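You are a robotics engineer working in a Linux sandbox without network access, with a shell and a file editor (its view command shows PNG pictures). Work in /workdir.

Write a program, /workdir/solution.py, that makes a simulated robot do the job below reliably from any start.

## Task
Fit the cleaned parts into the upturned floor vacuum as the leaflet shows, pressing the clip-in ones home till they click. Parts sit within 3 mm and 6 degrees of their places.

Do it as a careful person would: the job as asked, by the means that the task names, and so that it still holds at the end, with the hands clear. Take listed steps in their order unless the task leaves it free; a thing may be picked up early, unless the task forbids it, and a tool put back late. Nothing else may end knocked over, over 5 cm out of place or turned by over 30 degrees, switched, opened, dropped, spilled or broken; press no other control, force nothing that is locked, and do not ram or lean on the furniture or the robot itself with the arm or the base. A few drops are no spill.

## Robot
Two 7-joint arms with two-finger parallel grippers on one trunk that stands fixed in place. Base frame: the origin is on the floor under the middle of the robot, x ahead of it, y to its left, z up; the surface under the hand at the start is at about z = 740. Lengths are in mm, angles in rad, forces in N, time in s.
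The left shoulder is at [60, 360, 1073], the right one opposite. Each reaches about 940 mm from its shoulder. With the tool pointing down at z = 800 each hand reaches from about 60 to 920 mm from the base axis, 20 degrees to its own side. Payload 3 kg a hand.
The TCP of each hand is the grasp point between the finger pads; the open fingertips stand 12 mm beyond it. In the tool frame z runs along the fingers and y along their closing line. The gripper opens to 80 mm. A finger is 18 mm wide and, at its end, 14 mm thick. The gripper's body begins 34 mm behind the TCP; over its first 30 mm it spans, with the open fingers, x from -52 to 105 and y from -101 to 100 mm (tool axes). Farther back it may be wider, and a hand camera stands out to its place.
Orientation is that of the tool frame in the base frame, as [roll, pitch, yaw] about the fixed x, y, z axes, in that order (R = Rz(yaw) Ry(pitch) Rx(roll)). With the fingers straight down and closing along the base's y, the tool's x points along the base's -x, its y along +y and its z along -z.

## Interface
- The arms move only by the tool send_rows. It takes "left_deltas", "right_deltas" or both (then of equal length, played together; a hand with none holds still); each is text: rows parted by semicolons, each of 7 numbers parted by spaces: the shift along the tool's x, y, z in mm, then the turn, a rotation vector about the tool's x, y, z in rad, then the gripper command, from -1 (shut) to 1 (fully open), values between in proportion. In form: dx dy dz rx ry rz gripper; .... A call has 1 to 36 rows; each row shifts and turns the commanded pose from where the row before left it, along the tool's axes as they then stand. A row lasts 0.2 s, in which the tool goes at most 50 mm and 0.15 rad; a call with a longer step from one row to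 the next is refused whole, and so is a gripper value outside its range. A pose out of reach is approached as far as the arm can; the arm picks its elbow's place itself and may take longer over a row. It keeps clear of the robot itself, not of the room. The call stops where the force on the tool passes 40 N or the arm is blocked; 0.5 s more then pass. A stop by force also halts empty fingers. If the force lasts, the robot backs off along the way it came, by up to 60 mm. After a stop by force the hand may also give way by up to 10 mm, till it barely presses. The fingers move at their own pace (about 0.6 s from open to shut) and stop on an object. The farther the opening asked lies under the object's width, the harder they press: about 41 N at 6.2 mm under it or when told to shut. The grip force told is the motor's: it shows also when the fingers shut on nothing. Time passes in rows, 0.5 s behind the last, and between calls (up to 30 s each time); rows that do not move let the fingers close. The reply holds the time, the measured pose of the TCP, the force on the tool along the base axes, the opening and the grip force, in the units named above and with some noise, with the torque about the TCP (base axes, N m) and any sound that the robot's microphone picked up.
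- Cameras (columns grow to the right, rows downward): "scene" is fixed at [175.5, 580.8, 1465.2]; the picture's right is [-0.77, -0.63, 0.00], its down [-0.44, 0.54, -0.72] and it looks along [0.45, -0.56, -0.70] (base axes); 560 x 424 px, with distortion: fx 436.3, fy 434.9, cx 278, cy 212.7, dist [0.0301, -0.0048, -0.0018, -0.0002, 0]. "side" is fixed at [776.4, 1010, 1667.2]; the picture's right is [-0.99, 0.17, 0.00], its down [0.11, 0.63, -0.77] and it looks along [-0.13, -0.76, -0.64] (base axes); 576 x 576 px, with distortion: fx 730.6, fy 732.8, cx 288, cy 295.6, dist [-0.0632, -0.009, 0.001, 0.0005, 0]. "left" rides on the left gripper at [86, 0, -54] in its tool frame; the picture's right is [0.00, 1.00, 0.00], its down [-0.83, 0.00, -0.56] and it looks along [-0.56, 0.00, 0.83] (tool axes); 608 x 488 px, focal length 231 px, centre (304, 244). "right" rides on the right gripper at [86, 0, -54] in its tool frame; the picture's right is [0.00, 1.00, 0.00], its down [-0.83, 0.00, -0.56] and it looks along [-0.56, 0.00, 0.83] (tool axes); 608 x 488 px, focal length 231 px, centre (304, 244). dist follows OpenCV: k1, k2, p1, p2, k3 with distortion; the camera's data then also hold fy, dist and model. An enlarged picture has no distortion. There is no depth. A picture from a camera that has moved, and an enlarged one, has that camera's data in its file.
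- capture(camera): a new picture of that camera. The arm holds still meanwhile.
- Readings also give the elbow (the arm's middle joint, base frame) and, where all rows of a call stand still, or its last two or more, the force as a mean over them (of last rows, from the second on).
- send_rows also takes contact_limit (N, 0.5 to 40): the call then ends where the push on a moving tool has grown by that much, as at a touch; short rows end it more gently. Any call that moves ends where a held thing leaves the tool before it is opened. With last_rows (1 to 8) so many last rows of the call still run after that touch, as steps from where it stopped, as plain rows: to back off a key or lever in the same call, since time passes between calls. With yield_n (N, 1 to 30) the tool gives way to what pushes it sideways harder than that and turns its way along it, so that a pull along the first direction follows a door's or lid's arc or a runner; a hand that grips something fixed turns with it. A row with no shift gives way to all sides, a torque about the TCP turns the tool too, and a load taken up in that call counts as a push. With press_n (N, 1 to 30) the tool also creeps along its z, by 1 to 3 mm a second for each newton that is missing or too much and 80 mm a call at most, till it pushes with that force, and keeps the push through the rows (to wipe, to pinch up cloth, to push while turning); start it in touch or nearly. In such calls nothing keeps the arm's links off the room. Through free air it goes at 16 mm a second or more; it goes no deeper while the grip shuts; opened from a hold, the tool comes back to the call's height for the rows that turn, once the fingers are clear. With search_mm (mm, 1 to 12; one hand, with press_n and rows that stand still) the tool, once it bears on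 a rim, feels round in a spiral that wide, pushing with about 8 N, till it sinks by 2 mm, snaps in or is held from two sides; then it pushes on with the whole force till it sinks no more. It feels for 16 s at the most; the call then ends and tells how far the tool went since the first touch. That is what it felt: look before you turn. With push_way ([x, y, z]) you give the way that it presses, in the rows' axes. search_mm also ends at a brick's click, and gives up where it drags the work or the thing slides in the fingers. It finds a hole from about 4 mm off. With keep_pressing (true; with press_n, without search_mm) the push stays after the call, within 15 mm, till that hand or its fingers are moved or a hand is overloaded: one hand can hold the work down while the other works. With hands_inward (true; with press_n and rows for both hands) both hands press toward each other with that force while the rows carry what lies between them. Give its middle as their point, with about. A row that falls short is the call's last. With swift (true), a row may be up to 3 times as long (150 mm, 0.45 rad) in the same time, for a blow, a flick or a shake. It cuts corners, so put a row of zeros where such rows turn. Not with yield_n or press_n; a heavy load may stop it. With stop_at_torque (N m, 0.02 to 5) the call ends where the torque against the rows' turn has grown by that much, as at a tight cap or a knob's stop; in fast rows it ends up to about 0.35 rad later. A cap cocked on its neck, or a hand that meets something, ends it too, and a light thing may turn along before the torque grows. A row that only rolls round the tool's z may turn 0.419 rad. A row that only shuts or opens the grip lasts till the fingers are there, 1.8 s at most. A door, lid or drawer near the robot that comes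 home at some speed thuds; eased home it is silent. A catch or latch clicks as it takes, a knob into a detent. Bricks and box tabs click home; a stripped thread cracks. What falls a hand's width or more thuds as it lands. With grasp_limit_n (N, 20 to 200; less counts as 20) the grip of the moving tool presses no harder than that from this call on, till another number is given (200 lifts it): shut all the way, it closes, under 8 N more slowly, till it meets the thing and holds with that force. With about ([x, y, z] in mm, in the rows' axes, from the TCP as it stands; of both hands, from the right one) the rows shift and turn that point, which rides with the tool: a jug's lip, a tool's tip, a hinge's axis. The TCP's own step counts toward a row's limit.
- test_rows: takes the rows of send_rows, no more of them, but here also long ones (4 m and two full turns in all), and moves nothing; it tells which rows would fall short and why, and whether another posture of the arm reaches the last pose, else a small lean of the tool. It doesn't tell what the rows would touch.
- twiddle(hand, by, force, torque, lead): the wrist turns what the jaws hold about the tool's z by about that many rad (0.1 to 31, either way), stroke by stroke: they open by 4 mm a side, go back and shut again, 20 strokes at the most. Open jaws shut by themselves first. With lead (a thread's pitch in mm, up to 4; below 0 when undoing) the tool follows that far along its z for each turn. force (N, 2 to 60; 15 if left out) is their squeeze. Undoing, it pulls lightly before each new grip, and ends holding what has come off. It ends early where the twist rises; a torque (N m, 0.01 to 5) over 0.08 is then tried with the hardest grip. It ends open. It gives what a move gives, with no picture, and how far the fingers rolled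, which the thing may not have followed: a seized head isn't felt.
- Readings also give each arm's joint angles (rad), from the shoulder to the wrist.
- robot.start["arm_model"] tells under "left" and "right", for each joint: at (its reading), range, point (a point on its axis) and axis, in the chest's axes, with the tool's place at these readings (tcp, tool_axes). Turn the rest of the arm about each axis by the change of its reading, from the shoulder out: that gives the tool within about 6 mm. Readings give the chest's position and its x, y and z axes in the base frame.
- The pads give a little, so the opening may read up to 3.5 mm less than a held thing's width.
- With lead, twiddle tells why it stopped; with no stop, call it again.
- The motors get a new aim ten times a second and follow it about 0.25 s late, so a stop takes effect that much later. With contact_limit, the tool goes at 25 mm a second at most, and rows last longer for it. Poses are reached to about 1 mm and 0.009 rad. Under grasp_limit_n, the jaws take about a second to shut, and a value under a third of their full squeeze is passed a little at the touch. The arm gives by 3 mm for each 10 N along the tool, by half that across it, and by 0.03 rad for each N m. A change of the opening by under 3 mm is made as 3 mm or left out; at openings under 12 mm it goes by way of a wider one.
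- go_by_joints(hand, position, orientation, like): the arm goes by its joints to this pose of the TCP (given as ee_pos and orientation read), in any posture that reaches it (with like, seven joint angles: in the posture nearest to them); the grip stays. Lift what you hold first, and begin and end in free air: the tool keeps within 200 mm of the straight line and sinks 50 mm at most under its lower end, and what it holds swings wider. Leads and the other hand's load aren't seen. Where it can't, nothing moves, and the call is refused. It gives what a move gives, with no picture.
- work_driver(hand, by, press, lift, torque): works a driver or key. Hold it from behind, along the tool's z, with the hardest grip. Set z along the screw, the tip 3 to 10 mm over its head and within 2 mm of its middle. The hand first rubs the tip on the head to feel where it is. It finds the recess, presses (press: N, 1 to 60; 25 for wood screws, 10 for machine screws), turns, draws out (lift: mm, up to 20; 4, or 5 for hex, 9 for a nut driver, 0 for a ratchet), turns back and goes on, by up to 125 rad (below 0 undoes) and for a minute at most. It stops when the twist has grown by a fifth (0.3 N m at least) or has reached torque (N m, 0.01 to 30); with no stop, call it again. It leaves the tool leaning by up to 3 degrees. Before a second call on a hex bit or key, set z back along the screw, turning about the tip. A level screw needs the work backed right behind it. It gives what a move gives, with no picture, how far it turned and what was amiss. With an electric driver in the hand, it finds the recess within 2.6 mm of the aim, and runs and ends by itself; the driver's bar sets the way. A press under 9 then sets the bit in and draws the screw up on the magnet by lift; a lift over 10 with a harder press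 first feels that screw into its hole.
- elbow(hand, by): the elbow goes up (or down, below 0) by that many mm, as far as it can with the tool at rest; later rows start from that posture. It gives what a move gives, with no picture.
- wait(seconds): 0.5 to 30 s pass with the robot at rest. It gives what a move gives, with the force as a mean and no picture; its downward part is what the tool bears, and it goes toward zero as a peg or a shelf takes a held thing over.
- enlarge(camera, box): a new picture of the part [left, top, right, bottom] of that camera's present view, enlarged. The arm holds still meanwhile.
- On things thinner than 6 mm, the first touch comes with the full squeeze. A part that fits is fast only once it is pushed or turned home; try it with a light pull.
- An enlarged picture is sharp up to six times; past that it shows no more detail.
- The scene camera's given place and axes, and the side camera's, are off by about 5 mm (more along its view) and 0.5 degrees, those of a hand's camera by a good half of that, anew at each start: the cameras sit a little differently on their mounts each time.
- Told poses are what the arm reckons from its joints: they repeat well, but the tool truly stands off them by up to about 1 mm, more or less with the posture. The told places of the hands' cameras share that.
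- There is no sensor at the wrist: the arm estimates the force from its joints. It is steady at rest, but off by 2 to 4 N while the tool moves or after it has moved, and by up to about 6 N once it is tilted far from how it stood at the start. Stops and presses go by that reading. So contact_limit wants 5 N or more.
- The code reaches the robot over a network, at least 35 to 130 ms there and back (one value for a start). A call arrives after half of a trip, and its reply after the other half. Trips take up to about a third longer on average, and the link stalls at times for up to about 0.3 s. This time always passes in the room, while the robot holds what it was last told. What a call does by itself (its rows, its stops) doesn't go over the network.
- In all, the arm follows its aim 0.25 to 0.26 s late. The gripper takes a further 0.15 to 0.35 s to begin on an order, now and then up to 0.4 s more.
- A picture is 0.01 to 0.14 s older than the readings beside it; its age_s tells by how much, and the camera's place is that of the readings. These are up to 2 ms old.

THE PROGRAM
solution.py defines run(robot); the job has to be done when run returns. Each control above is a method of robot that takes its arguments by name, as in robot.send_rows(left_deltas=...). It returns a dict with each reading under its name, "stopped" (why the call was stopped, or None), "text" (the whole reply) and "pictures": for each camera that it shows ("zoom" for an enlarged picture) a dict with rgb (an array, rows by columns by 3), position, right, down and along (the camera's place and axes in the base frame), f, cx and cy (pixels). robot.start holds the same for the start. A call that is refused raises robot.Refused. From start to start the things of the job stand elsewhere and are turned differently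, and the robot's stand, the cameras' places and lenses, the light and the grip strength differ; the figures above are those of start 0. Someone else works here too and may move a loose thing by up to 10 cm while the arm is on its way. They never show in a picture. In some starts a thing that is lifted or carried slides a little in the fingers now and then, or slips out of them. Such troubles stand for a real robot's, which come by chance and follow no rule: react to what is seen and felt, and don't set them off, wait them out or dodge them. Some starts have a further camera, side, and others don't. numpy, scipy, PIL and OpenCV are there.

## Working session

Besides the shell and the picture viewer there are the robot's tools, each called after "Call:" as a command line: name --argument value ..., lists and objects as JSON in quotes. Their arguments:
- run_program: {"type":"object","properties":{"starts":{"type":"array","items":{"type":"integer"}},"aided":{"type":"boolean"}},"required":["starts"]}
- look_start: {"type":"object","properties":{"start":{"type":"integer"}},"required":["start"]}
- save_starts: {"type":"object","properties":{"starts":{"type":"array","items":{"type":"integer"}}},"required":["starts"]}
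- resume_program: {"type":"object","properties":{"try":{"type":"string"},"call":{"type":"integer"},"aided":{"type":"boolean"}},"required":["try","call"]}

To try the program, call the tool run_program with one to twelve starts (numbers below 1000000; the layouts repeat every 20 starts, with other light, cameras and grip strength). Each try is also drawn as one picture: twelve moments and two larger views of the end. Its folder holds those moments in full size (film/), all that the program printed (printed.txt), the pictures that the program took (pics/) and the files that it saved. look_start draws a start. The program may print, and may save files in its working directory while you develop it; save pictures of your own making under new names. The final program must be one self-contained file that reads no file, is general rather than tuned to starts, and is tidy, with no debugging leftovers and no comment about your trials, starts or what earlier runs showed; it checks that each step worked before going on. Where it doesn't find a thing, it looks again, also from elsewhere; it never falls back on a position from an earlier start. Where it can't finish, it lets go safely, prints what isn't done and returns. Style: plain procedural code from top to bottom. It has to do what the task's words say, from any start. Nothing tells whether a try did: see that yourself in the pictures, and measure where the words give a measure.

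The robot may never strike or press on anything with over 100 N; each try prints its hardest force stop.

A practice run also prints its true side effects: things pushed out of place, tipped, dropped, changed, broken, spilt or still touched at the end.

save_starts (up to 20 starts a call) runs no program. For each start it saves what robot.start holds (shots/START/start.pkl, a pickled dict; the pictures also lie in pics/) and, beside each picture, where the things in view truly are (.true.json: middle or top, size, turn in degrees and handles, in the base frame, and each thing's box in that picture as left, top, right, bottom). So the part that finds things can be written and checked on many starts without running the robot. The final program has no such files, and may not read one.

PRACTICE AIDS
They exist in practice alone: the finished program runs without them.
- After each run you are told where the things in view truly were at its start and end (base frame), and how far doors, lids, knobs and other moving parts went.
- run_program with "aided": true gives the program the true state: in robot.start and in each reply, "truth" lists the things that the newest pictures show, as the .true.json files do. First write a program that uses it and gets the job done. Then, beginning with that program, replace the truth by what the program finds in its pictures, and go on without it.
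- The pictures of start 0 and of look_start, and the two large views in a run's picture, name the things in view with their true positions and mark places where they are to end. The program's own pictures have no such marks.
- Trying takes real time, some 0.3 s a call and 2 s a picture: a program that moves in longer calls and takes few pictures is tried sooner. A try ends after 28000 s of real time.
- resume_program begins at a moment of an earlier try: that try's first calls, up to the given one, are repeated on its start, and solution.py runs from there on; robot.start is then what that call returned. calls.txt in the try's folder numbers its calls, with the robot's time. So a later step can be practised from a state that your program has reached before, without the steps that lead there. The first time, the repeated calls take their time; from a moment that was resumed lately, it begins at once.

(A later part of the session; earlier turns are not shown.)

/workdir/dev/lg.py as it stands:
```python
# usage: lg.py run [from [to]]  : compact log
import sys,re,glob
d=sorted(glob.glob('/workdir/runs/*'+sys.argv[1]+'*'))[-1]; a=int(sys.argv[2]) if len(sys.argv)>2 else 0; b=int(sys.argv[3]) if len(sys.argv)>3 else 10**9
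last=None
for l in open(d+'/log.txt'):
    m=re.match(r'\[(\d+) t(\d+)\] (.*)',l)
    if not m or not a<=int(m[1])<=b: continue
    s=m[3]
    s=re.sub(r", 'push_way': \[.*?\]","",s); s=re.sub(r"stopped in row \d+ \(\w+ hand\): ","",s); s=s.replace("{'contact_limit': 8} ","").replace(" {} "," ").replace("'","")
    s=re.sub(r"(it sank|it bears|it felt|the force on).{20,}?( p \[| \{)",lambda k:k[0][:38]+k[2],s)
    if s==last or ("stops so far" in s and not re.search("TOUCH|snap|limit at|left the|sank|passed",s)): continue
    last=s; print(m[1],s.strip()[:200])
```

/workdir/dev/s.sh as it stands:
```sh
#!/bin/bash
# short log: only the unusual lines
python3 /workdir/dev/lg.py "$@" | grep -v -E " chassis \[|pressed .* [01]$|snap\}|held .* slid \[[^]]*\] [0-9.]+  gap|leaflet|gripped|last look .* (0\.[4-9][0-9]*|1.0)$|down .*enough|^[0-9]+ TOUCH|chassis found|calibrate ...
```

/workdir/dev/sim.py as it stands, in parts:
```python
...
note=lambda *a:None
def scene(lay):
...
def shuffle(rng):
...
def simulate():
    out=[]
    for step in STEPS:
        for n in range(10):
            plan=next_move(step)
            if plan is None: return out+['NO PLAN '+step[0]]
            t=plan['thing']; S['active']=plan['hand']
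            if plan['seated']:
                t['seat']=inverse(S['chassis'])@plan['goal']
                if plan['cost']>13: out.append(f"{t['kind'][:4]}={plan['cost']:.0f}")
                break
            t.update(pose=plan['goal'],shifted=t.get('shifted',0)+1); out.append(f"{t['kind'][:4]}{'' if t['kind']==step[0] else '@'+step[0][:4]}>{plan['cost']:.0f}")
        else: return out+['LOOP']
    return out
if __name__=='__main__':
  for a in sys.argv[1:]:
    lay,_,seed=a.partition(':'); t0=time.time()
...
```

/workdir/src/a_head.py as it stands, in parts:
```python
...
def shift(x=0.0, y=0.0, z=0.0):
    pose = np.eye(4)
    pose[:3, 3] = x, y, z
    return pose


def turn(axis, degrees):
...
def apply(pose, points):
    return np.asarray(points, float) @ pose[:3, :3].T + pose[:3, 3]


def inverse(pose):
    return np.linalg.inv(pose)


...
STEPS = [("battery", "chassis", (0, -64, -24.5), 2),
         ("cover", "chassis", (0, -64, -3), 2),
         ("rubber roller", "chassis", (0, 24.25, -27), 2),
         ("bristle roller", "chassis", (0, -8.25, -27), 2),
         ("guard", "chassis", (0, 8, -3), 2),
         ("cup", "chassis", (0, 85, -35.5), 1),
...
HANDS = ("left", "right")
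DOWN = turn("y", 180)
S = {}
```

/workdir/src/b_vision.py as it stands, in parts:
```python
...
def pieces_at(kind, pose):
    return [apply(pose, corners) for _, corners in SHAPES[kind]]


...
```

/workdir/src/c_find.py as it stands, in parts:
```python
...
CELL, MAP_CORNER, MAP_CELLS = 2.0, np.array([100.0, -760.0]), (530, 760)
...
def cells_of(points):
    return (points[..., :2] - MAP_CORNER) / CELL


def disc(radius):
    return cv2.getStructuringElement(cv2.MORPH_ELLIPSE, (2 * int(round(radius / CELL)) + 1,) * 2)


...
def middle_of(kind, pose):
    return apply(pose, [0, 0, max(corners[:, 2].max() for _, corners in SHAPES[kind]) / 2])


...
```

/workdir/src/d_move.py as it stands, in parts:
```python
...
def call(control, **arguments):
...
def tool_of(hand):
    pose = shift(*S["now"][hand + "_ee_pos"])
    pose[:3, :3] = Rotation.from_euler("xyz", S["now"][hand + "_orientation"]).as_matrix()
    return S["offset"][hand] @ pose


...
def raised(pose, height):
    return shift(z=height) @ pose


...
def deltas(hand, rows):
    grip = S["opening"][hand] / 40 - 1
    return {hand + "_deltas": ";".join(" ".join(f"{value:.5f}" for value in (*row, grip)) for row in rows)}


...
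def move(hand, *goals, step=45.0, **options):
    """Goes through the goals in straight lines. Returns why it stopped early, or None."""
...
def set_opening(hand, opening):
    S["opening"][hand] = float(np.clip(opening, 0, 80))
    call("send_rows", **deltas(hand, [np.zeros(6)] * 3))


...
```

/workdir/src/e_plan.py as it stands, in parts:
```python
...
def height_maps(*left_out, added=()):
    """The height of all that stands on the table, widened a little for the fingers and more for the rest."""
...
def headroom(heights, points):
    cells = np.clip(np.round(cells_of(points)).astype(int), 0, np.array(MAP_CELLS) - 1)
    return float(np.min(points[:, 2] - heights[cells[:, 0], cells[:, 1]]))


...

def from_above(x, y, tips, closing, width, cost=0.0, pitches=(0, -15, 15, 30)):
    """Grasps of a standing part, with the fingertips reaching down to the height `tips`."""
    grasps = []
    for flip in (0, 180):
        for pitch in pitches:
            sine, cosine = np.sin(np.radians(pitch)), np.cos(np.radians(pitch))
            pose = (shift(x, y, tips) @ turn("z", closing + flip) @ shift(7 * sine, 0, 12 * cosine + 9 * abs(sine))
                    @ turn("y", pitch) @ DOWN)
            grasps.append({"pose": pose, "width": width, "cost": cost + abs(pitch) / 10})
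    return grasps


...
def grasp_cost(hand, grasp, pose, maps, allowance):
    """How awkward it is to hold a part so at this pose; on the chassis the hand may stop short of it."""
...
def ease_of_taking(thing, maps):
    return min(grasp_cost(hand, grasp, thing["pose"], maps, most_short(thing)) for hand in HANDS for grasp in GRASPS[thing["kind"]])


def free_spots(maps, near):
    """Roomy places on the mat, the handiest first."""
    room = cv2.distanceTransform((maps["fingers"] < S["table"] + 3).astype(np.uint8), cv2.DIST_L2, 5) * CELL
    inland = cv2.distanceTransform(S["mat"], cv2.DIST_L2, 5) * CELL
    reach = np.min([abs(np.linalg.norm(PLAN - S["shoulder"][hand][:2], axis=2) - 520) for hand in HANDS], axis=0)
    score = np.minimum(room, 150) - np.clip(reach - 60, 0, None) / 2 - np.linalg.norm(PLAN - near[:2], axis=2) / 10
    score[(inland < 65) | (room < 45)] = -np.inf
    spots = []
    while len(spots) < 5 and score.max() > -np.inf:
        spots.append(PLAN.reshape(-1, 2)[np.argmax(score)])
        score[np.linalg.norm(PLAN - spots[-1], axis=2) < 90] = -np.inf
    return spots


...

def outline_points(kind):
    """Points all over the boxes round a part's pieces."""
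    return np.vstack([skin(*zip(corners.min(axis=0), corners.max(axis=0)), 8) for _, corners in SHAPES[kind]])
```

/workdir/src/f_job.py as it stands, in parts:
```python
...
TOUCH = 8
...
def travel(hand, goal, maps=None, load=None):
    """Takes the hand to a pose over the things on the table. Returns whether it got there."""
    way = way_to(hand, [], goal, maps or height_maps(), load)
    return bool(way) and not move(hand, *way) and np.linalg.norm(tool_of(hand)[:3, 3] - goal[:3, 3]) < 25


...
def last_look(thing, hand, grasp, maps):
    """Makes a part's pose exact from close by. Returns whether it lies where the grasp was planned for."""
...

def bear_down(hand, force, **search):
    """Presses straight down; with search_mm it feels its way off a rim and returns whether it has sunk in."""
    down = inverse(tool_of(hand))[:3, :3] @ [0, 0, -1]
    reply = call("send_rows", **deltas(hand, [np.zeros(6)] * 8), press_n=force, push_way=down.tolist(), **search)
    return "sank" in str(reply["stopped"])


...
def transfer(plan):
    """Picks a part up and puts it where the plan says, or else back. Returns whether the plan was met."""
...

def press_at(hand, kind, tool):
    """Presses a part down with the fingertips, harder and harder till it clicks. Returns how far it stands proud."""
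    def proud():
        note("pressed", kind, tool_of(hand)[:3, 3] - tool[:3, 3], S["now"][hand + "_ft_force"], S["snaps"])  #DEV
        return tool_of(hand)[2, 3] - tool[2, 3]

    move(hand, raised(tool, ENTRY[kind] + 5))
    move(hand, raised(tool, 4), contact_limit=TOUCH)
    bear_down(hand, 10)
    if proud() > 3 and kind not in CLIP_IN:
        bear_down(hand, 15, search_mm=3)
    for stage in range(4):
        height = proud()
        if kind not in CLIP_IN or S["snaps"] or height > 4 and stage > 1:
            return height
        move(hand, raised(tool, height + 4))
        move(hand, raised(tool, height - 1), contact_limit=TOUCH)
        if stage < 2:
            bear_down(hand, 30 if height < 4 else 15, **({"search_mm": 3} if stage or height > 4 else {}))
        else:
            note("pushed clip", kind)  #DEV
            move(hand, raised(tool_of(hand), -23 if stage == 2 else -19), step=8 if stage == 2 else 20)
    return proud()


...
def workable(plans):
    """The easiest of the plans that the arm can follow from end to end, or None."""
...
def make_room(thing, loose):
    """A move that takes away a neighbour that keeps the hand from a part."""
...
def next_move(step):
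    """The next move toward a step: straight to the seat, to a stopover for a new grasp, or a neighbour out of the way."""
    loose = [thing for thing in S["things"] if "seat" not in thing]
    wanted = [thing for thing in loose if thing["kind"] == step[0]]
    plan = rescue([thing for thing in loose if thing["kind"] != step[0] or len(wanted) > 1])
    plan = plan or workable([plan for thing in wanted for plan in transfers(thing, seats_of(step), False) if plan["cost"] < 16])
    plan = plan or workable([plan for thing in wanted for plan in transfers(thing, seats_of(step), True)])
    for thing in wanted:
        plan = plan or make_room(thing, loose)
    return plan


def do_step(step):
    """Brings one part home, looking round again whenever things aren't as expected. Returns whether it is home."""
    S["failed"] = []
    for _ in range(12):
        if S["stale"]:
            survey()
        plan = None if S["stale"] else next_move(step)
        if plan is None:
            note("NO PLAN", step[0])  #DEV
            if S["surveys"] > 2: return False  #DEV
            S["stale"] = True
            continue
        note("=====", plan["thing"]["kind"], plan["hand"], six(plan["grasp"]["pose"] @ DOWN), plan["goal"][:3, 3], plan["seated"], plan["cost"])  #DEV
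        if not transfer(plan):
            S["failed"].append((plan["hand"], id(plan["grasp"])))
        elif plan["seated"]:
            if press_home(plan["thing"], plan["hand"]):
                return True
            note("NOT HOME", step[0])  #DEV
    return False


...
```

View /workdir/tmp/a.png

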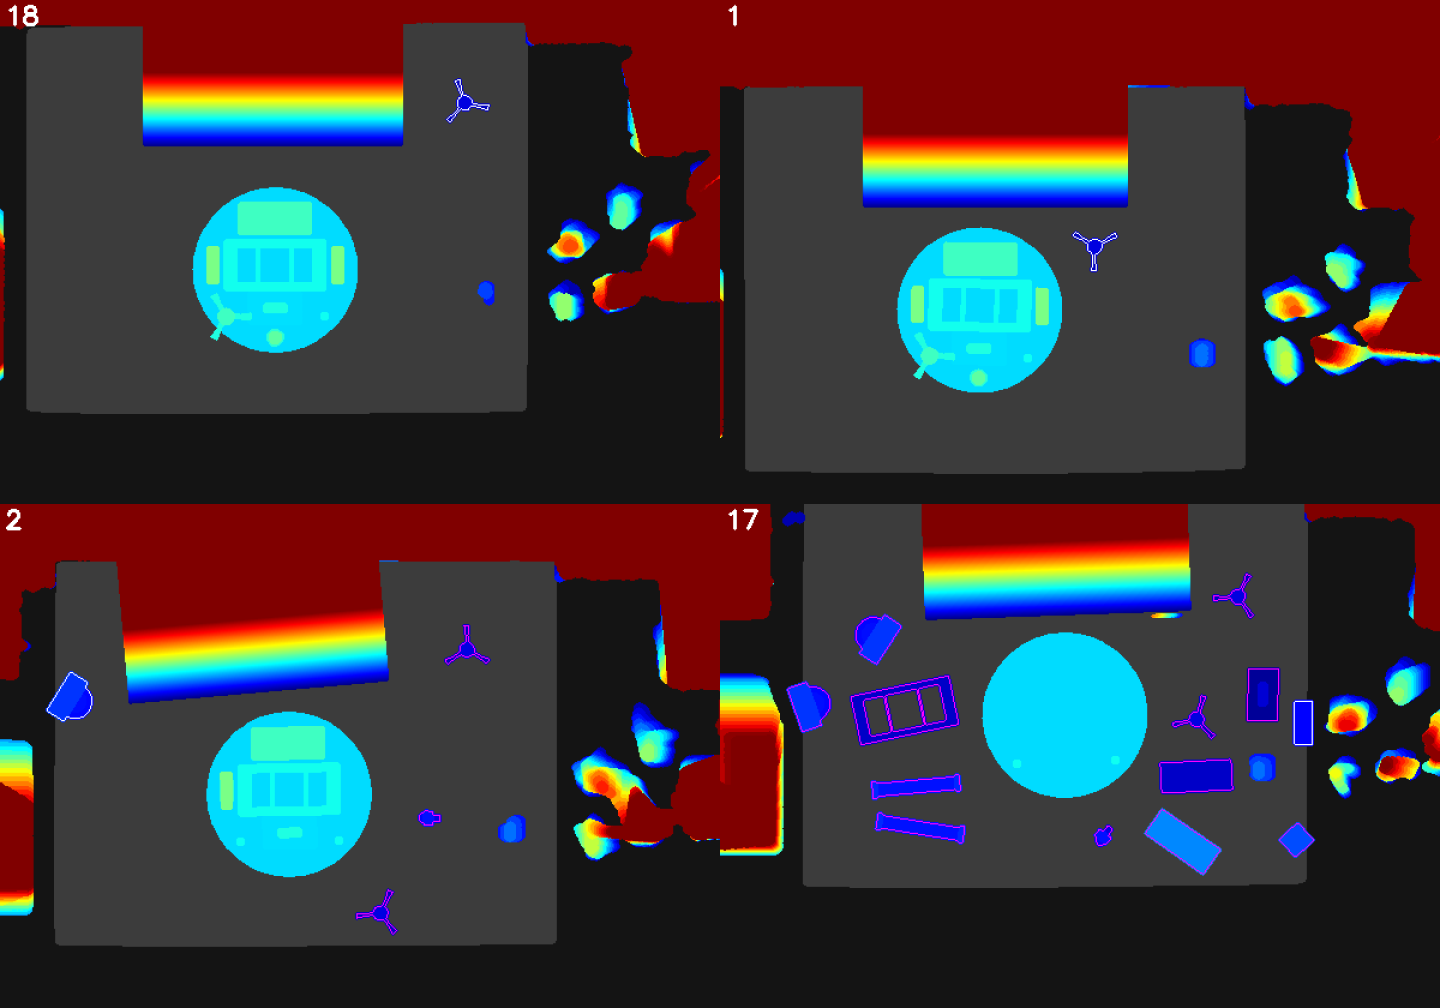

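```bash
cd /workdir && sed -i 's/pitches=(0, -15, 15, 30)/pitches=(0, -15, 15, 30, -30, 45)/; s/"cost": cost + abs(pitch) \/ 10}/"cost": cost + (pitch \/ 15) ** 2}/' src/e_plan.py && cat > tmp/t16.py <<'EOF'
# how often has a part no grasp at all (other loose parts ignored), with the empty and the full chassis?
exec(open('/workdir/dev/sim.py').read().split("if __name__")[0])
import collections
bad=collections.Counter(); n=0
for lay in (0,1,2,6,10,11,13,16,17,18,19):
  for seed in (None,1,2,3,4,5):
    scene(lay)
    if seed: shuffle(np.random.default_rng(seed))
    loose=S['things']; m=height_maps(*loose)
    fitted=[piece for kind, base, place, _ in STEPS for piece in pieces_at(kind, S["chassis"] @ shift(*(STEPS[5][2] if base == "cup" else (0, 0, 0))) @ shift(*place))]
    mf=height_maps(*loose,added=fitted); n+=1; o=[]
    for t in loose:
        e=ease_of_taking(t,mf)
        if e>9:
            e0=ease_of_taking(t,m); bad[t['kind'],e0>50]+=1
            if e0>50 or seed is None: o.append(f"{t['kind']}@{t['pose'][0,3]:.0f},{t['pose'][1,3]:.0f} {e0:.0f}/{e:.0f}")
    if o: print(lay,seed,o)
print(n,bad)
EOF
python3 tmp/t16.py
```

```text
0 None ['rubber roller@448,-6 5/inf']
0 2 ['rubber roller@474,2 inf/inf']
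1 None ['bristle roller@315,171 6/inf']
1 1 ['lid@494,-15 inf/inf']
1 2 ['bristle roller@361,116 inf/inf', 'brush@637,12 inf/inf']
1 3 ['bristle roller@375,108 inf/inf']
1 5 ['lid@533,-41 inf/inf', 'brush@628,1 inf/inf']
2 None ['wheel@727,501 inf/inf']
2 1 ['wheel@766,435 inf/inf', 'battery@460,-279 inf/inf']
2 3 ['wheel@672,402 inf/inf']
2 4 ['bristle roller@395,74 inf/inf']
2 5 ['wheel@679,344 inf/inf']
6 1 ['wheel@670,276 inf/inf']
6 2 ['brush@887,-253 inf/inf']
6 5 ['lid@571,-108 inf/inf']
10 2 ['battery@631,-91 inf/inf']
10 3 ['battery@661,-74 inf/inf']
10 4 ['battery@642,-111 inf/inf']
11 2 ['rubber roller@336,127 inf/inf']
11 3 ['lid@489,-141 inf/inf']
13 3 ['lid@504,-197 inf/inf']
13 5 ['lid@577,-128 inf/inf']
16 1 ['caster@755,-335 inf/inf']
16 2 ['wheel@859,226 inf/inf']
16 3 ['wheel@951,287 inf/inf']
16 5 ['caster@707,-266 inf/inf']
17 2 ['caster@525,-51 inf/inf']
17 3 ['wheel@916,309 inf/inf', 'brush@954,-314 inf/inf']
17 4 ['wheel@890,336 inf/inf', 'caster@495,-42 inf/inf']
17 5 ['caster@516,-7 inf/inf']
18 None ['brush@867,-176 inf/inf']
19 2 ['rubber roller@458,493 inf/inf']
19 5 ['brush@864,-181 inf/inf']
66 Counter({('wheel', True): 9, ('rubber roller', np.False_): 6, ('lid', True): 6, ('brush', True): 6, ('caster', True): 5, ('battery', True): 4, ('rubber roller', True): 3, ('bristle roller', True): 3, ('bristle roller', np.False_): 1})<string>:22: RuntimeWarning: overflow encountered in scalar negative
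```

```bash
cd /workdir && python3 - <<'EOF'
def sub(path, a, b):
    t=open(path).read(); assert t.count(a)==1,(path,a,t.count(a)); open(path,'w').write(t.replace(a,b))
e='src/e_plan.py'; f='src/f_job.py'
sub(e,'''def outline_points(kind):''','''def drags(thing):
    """Ways to draw a part that can't be taken where it lies to where it can, with the fingertips pressed on its top."""
    kind, pose, maps = thing["kind"], thing["pose"], height_maps(thing)
    tops = [np.r_[piece[:, :2].mean(axis=0), piece[:, 2].max()] for piece in pieces_at(kind, pose)]
    spot = max(tops, key=lambda top: top[2] - np.linalg.norm((top - middle_of(kind, pose))[:2]) / 8)
    presses = [{"pose": inverse(pose) @ shift(*spot) @ turn("z", yaw) @ turn("y", pitch) @ shift(8 * np.sign(pitch), 0, 12) @ DOWN,
                "width": 0, "cost": (pitch / 15) ** 2} for yaw in range(0, 360, 15) for pitch in (0, -15, 15, 30, -30, 45)]
    holds = sorted(((grasp_cost(hand, press, pose, maps, 0), hand, press) for hand in HANDS for press in presses),
                   key=lambda hold: hold[0])
    outline, plans = apply(pose, outline_points(kind)), []
    safe = cv2.erode(cv2.dilate(S["mat"], np.ones((1, 41), np.uint8)), disc(30))
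    for length in (30, 60, 100):
        for way in (apply(turn("z", yaw), [length, 0, 0]) for yaw in range(0, 360, 20)):
            path = [shift(*(way * share)) for share in np.linspace(0, 1, length // 10 + 1)]
            clear = [headroom(maps["fingers"], apply(step, outline)) > -3 for step in path]
            if not all(clear[1:]) or not safe[tuple(cells_of(spot + way).astype(int))]:
                continue
            ease = min(ease_of_taking(dict(thing, pose=path[-1] @ pose), maps), 60) + length / 20
            hold = next((hold for hold in holds[:40] if hold[0] < np.inf and all(
                grasp_cost(hold[1], hold[2], step @ pose, maps, 0) < np.inf for step in path[::-2])), None)
            if hold:
                plans.append({"thing": thing, "hand": hold[1], "grasp": hold[2], "goal": path[-1] @ pose, "seated": False,
                              "drag": True, "cost": ease + hold[0] - room_at(maps, spot + way) / 10})
    return plans


def outline_points(kind):''')
sub(e,'''def free_spots(maps, near):
    """Roomy places on the mat, the handiest first."""
    room = cv2.distanceTransform((maps["fingers"] < S["table"] + 3).astype(np.uint8), cv2.DIST_L2, 5) * CELL
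''','''def room_below(maps, height):
    """For each cell of the plan, the distance to the nearest thing that stands higher than this over the table."""
    return cv2.distanceTransform((maps["fingers"] < S["table"] + height).astype(np.uint8), cv2.DIST_L2, 5) * CELL


def free_spots(maps, near):
    """Roomy places on the mat, the handiest first."""
    room = room_below(maps, 3)
''')
sub(e,'''    safe = cv2.erode(cv2.dilate(S["mat"], np.ones((1, 41), np.uint8)), disc(30))
''','''    room = np.minimum(room_below(maps, 45), 130) * cv2.erode(cv2.dilate(S["mat"], np.ones((1, 61), np.uint8)), disc(30))
''')
sub(e,'''            if not all(clear[1:]) or not safe[tuple(cells_of(spot + way).astype(int))]:
''','''            space = room[tuple(cells_of(spot + way).astype(int))]
            if not all(clear[1:]) or not space:
''')
sub(e,'''room_at(maps, spot + way) / 10''','''space / 10''')
sub(f,'''    for thing in wanted:
        plan = plan or make_room(thing, loose)
''','''    for thing in wanted:
        plan = plan or make_room(thing, loose)
    plan = plan or workable([plan for thing in wanted for plan in drags(thing)])
''')
sub(f,'''def press_at(''','''def drag(plan):
    """Draws a part over the table under the fingertips. Returns whether the hand went all the way."""
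    thing, hand = plan["thing"], plan["hand"]
    way = shift(*(plan["goal"] - thing["pose"])[:3, 3])
    set_opening(hand, 0)
    if not last_look(thing, hand, plan["grasp"], height_maps()):
        return False
    tool = thing["pose"] @ plan["grasp"]["pose"]
    if not travel(hand, raised(tool, 30)):
        return False
    move(hand, raised(tool, 1), contact_limit=TOUCH)
    bear_down(hand, 7)
    stopped = move(hand, way @ tool_of(hand), step=4, press_n=7, push_way=down_of(hand))
    note("dragged", way[:3, 3], tool_of(hand)[:3, 3] - tool[:3, 3], stopped)  #DEV
    move(hand, raised(tool_of(hand), 50))
    thing["pose"] = way @ thing["pose"]
    return not stopped


def press_at(''')
sub(f,'''def bear_down(''','''def down_of(hand):
    return (-tool_of(hand)[2, :3]).tolist()


def bear_down(''')
sub(f,'''    down = inverse(tool_of(hand))[:3, :3] @ [0, 0, -1]
    reply = call("send_rows", **deltas(hand, [np.zeros(6)] * 8), press_n=force, push_way=down.tolist(), **search)''','''    reply = call("send_rows", **deltas(hand, [np.zeros(6)] * 8), press_n=force, push_way=down_of(hand), **search)''')
sub(f,'''        if not transfer(plan):''','''        if not (drag(plan) if "drag" in plan else transfer(plan)):''')
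sub('dev/sim.py','''>{plan['cost']:.0f}")''','''{'~' if 'drag' in plan else '>'}{plan['cost']:.0f}")''')
sub('dev/sim.py','''if __name__=='__main__':
''','''if os.environ.get('NORESCUE'): rescue=lambda l:None
if __name__=='__main__':
''')
EOF
export OMP_NUM_THREADS=1; L="18 2 0 1 17 0:2 1:1 1:2 1:5 2:1 2:3 6:1 10:2 10:3 11:2 16:1 16:3 17:3 17:4 19:2"; (python3 dev/sim.py $L > tmp/o1.txt 2>&1 & NORESCUE=1 python3 dev/sim.py $L > tmp/o2.txt 2>&1; wait); cat tmp/o1.txt; echo; cat tmp/o2.txt
```

```text
Still running in the background as job /tmp/bash_jobs.1000/b3adfbffa573 (pid 3917).
```

```bash
cat /tmp/bash_jobs.1000/b3adfbffa573/stdout | cut -c1-150; tail -3 /tmp/bash_jobs.1000/b3adfbffa573/stderr
```

```text
18 whee>13 whee>26 whee>13 brus~-8 (50s)
2 whee~-7 whee>26 whee>13 cast>12 (36s)
0 rubb@batt>12 whee>15 whee>23 whee>13 (16s)
1 bris@batt>10 whee>14 whee>23 whee>13 (16s)
17 batt=18 whee>13 whee>25 whee>13 (19s)
/workdir/dev/sim.py:22: RuntimeWarning: overflow encountered in scalar negative
  for t in sorted(loose,key=lambda t:-footprint(pieces_at(t['kind'],t['pose'])).sum()):
0:2 rubb~-2 lid=14 whee>13 whee>23 whee>13 (22s)
1:1 cup@batt>0 lid~-8 whee>26 whee>14 whee>28 whee>13 (46s)
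1:2 bris~-7 whee>14 whee>23 whee>13 brus~-6 (68s)
1:5 lid~-10 whee>14 whee>25 whee>13 brus~-7 (80s)
2:1 batt~-10 whee~-3 whee>24 whee>13 (46s)
2:3 brus@whee>1 brus@whee>6 cast@whee>0 cast@whee>0 brus@whee>1 brus@whee>1 whee~-10 whee>27 whee>14 cast>12 (130s)
6:1 whee>27 whee>13 whee~-8 whee>23 whee>13 (44s)
10:2 batt~-0 whee>17 whee>23 whee>13 (19s)
10:3 batt~3 whee>23 whee>13 whee>27 whee>13 cast>21 (26s)
11:2 rubb~-3 whee>23 whee>13 whee>30 whee>14 (22s)
16:1 guar=14 whee>13 cast~-8 (18s)
16:3 whee~-3 whee>13 brus@cast>1 (30s)
17:3 whee>23 whee>13 whee~-5 whee>23 whee>13 cast>20 NO PLAN brush (83s)
17:4 whee>13 whee~-7 whee>26 whee>13 cast~-9 (59s)
19:2 rubb~-9 whee>13 whee>13 (19s)

18 whee>13 whee>26 whee>13 brus~-8 (22s)
2 whee~-7 whee>26 whee>13 cast>12 (17s)
0 whee>15 whee>23 whee>13 (16s)
1 whee>14 whee>23 whee>13 (13s)
17 batt=18 whee>13 whee>25 whee>13 (17s)
/workdir/dev/sim.py:22: RuntimeWarning: overflow encountered in scalar negative
  for t in sorted(loose,key=lambda t:-footprint(pieces_at(t['kind'],t['pose'])).sum()):
0:2 rubb~-2 lid=14 whee>13 whee>23 whee>13 (19s)
1:1 cup@batt>0 lid~-8 whee>26 whee>14 whee>28 whee>13 (30s)
1:2 bris~-7 whee>14 whee>23 whee>13 brus~-6 (24s)
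1:5 lid~-10 whee>14 whee>25 whee>13 brus~-7 (24s)
2:1 batt~-10 whee~-3 whee>24 whee>13 (15s)
2:3 brus@whee>1 brus@whee>6 cast@whee>0 cast@whee>0 brus@whee>1 brus@whee>1 whee~-10 whee>27 whee>14 cast>12 (136s)
6:1 whee>27 whee>13 whee~-8 whee>23 whee>13 (30s)
10:2 batt~-0 whee>17 whee>23 whee>13 (21s)
10:3 batt~3 whee>23 whee>13 whee>27 whee>13 cast>21 (28s)
11:2 rubb~-3 whee>23 whee>13 whee>30 whee>14 (24s)
16:1 guar=14 whee>13 cast~-8 (7s)
16:3 whee~-3 whee>13 brus@cast>1 (12s)
17:3 whee>23 whee>13 whee~-5 whee>23 whee>13 cast>20 NO PLAN brush (28s)
17:4 whee>13 whee~-7 whee>26 whee>13 cast~-9 (24s)
19:2 rubb~-9 whee>13 whee>13 (15s)
```

```bash
cd /workdir && dev/s.sh 017_start73 0 365 | grep -v "^[0-9]* test_rows"; echo; grep -h -B1 -A1 "left the tool" runs/01[67]*/log.txt | grep -E "left the tool|gripped" | cut -c1-210;  grep -h "SLID" runs/01[67]*/log.txt | grep -v -E "brush|roller" | cut -c1-120
```

```text
66 survey [539.5,89.4,799.1,0.1,0.1,-90.0] cover:0.87@598,-146 wheel:0.86@375,407 filter:0.79@393,-261 battery:0.78@788,-247 cup:0.74@417,-125 wheel:0
70 ===== battery right [0,0,23,0,0,90.0] [475.5,89.5,774.6] True 6.46
84 the held thing left the tool p [737.5,-191.8,837.5] F [-0.2,-0.3,-0.7] gap 4.7
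84 LOST battery 4.7 [737.5,-191.8,837.5]
124 survey [539.4,89.5,799.3,0,0,-90.0] cup:0.86@417,-125 wheel:0.85@375,407 cover:0.85@598,-146 filter:0.84@393,-261 battery:0.82@782,-247 wheel:0.77
128 ===== battery right [0,0,23,0,0,-90.0] [475.4,89.5,774.8] True 6.4
142 the held thing left the tool p [721.2,-180.9,839.5] F [0.2,2,0.2] gap 25.4
142 LOST battery 25.4 [721.2,-180.9,839.5]
182 survey [539.3,89.5,799.3,0,0,-90.0] cover:0.89@597,-147 wheel:0.89@375,407 lid:0.85@507,-149 cup:0.81@416,-125 battery:0.80@759,-224 filter:0.74@3
186 ===== battery right [0,0,23,0,0,0.0] [475.3,89.6,774.8] True 4.39
216 ===== cover right [0,0,17,0,0,0.0] [475.5,89.3,796.2] True 0.37
251 ===== rubber roller left [1.8,0,23.4,0,15,0.0] [563.8,89.4,772.3] True 6.73
290 ===== bristle roller right [1.8,0,23.4,0,15,0.0] [531.2,89.2,772.0] True 5.73
329 ===== guard left [0,-36,16,0,0,0.0] [547.3,89.7,796.2] True 1.52
362 ===== cup left [13.6,0,42,0,0,-90.0] [624.5,89.2,763.7] True 5.34

[270 t411] gripped rubber roller 24.2 [-0.1,0,-0.2,0,0.1,-0.3] pushed [0.7] 0.51
[271 t412]     {'contact_limit': 12} stopped in row 2 (right hand): the held thing left the tool {} p [399.9,303.8,787.2] F [-0.4,-0.5,0.0] gap 0.0
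[595 t872] gripped wheel 76.0 [-0.4,0.5,0.1,-0.2,-0.3,-0.1] pushed [0.2] 0.67
[598 t881]     {} stopped in row 31 (left hand): the held thing left the tool {'heard': 'thud'} p [631.5,-167,866.3] F [0.2,2,0.2] gap 18.3
[697 t1023] gripped wheel 18.0 [-0.2,-0.3,0,-0.3,0.2,0] pushed [0.2] 0.7
[698 t1025]     {'contact_limit': 12} stopped in row 2 (right hand): the held thing left the tool {} p [617.6,-104.1,815.2] F [0.6,2.1,0.7] gap 0.0
[81 t135] gripped battery 71.4 [0.2,-0.2,0,0.2,-0.2,0.0] pushed [0.7] 0.79
[84 t139]     {} stopped in row 5 (right hand): the held thing left the tool {} p [737.5,-191.8,837.5] F [-0.2,-0.3,-0.7] gap 4.7
[139 t230] gripped battery 71.4 [0.2,-0.3,-0.1,-0.1,0,0.0] pushed [0.8] 0.92
[142 t234]     {} stopped in row 5 (right hand): the held thing left the tool {} p [721.2,-180.9,839.5] F [0.2,2,0.2] gap 25.4
[487 t743]     {} stopped in row 5 (left hand): the held thing left the tool {'stops so far': '1, the hardest at 40 N'} p [549.9,365.9,816.5] F [1.2,0.1,-1.5] gap 0.0
[320 t429] held lid still [-0.1,-0.2,0] 0.78 slid [0,-0.2,0.5,0.5] 0.96 SLID gap 49.0
[125 t200] held cover still [0,-0.9,0.0] 0.24 slid [-0.1,0.3,3.5,0.1] 0.91 SLID gap 10.9
[411 t623] held guard still [-0.5,0,0.1] 0.42 slid [-1.3,0,6.2,-0.6] 0.96 SLID gap 8.7
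[510 t752] held lid still [0,-1.1,0.0] 0.36 slid [-1.2,0.2,3.8,-0.3] 0.82 SLID gap 48.8
[88 t146] held battery still [-0.2,-0.9,-0.2] 0.77 slid [0,-1,-0.6,-1.0] 0.97 SLID gap 29.3
[325 t464] held lid still [0.4,-0.2,0.4] 0.78 slid [0.8,-0.2,0.6,-0.1] 0.98 SLID gap 49.0
```

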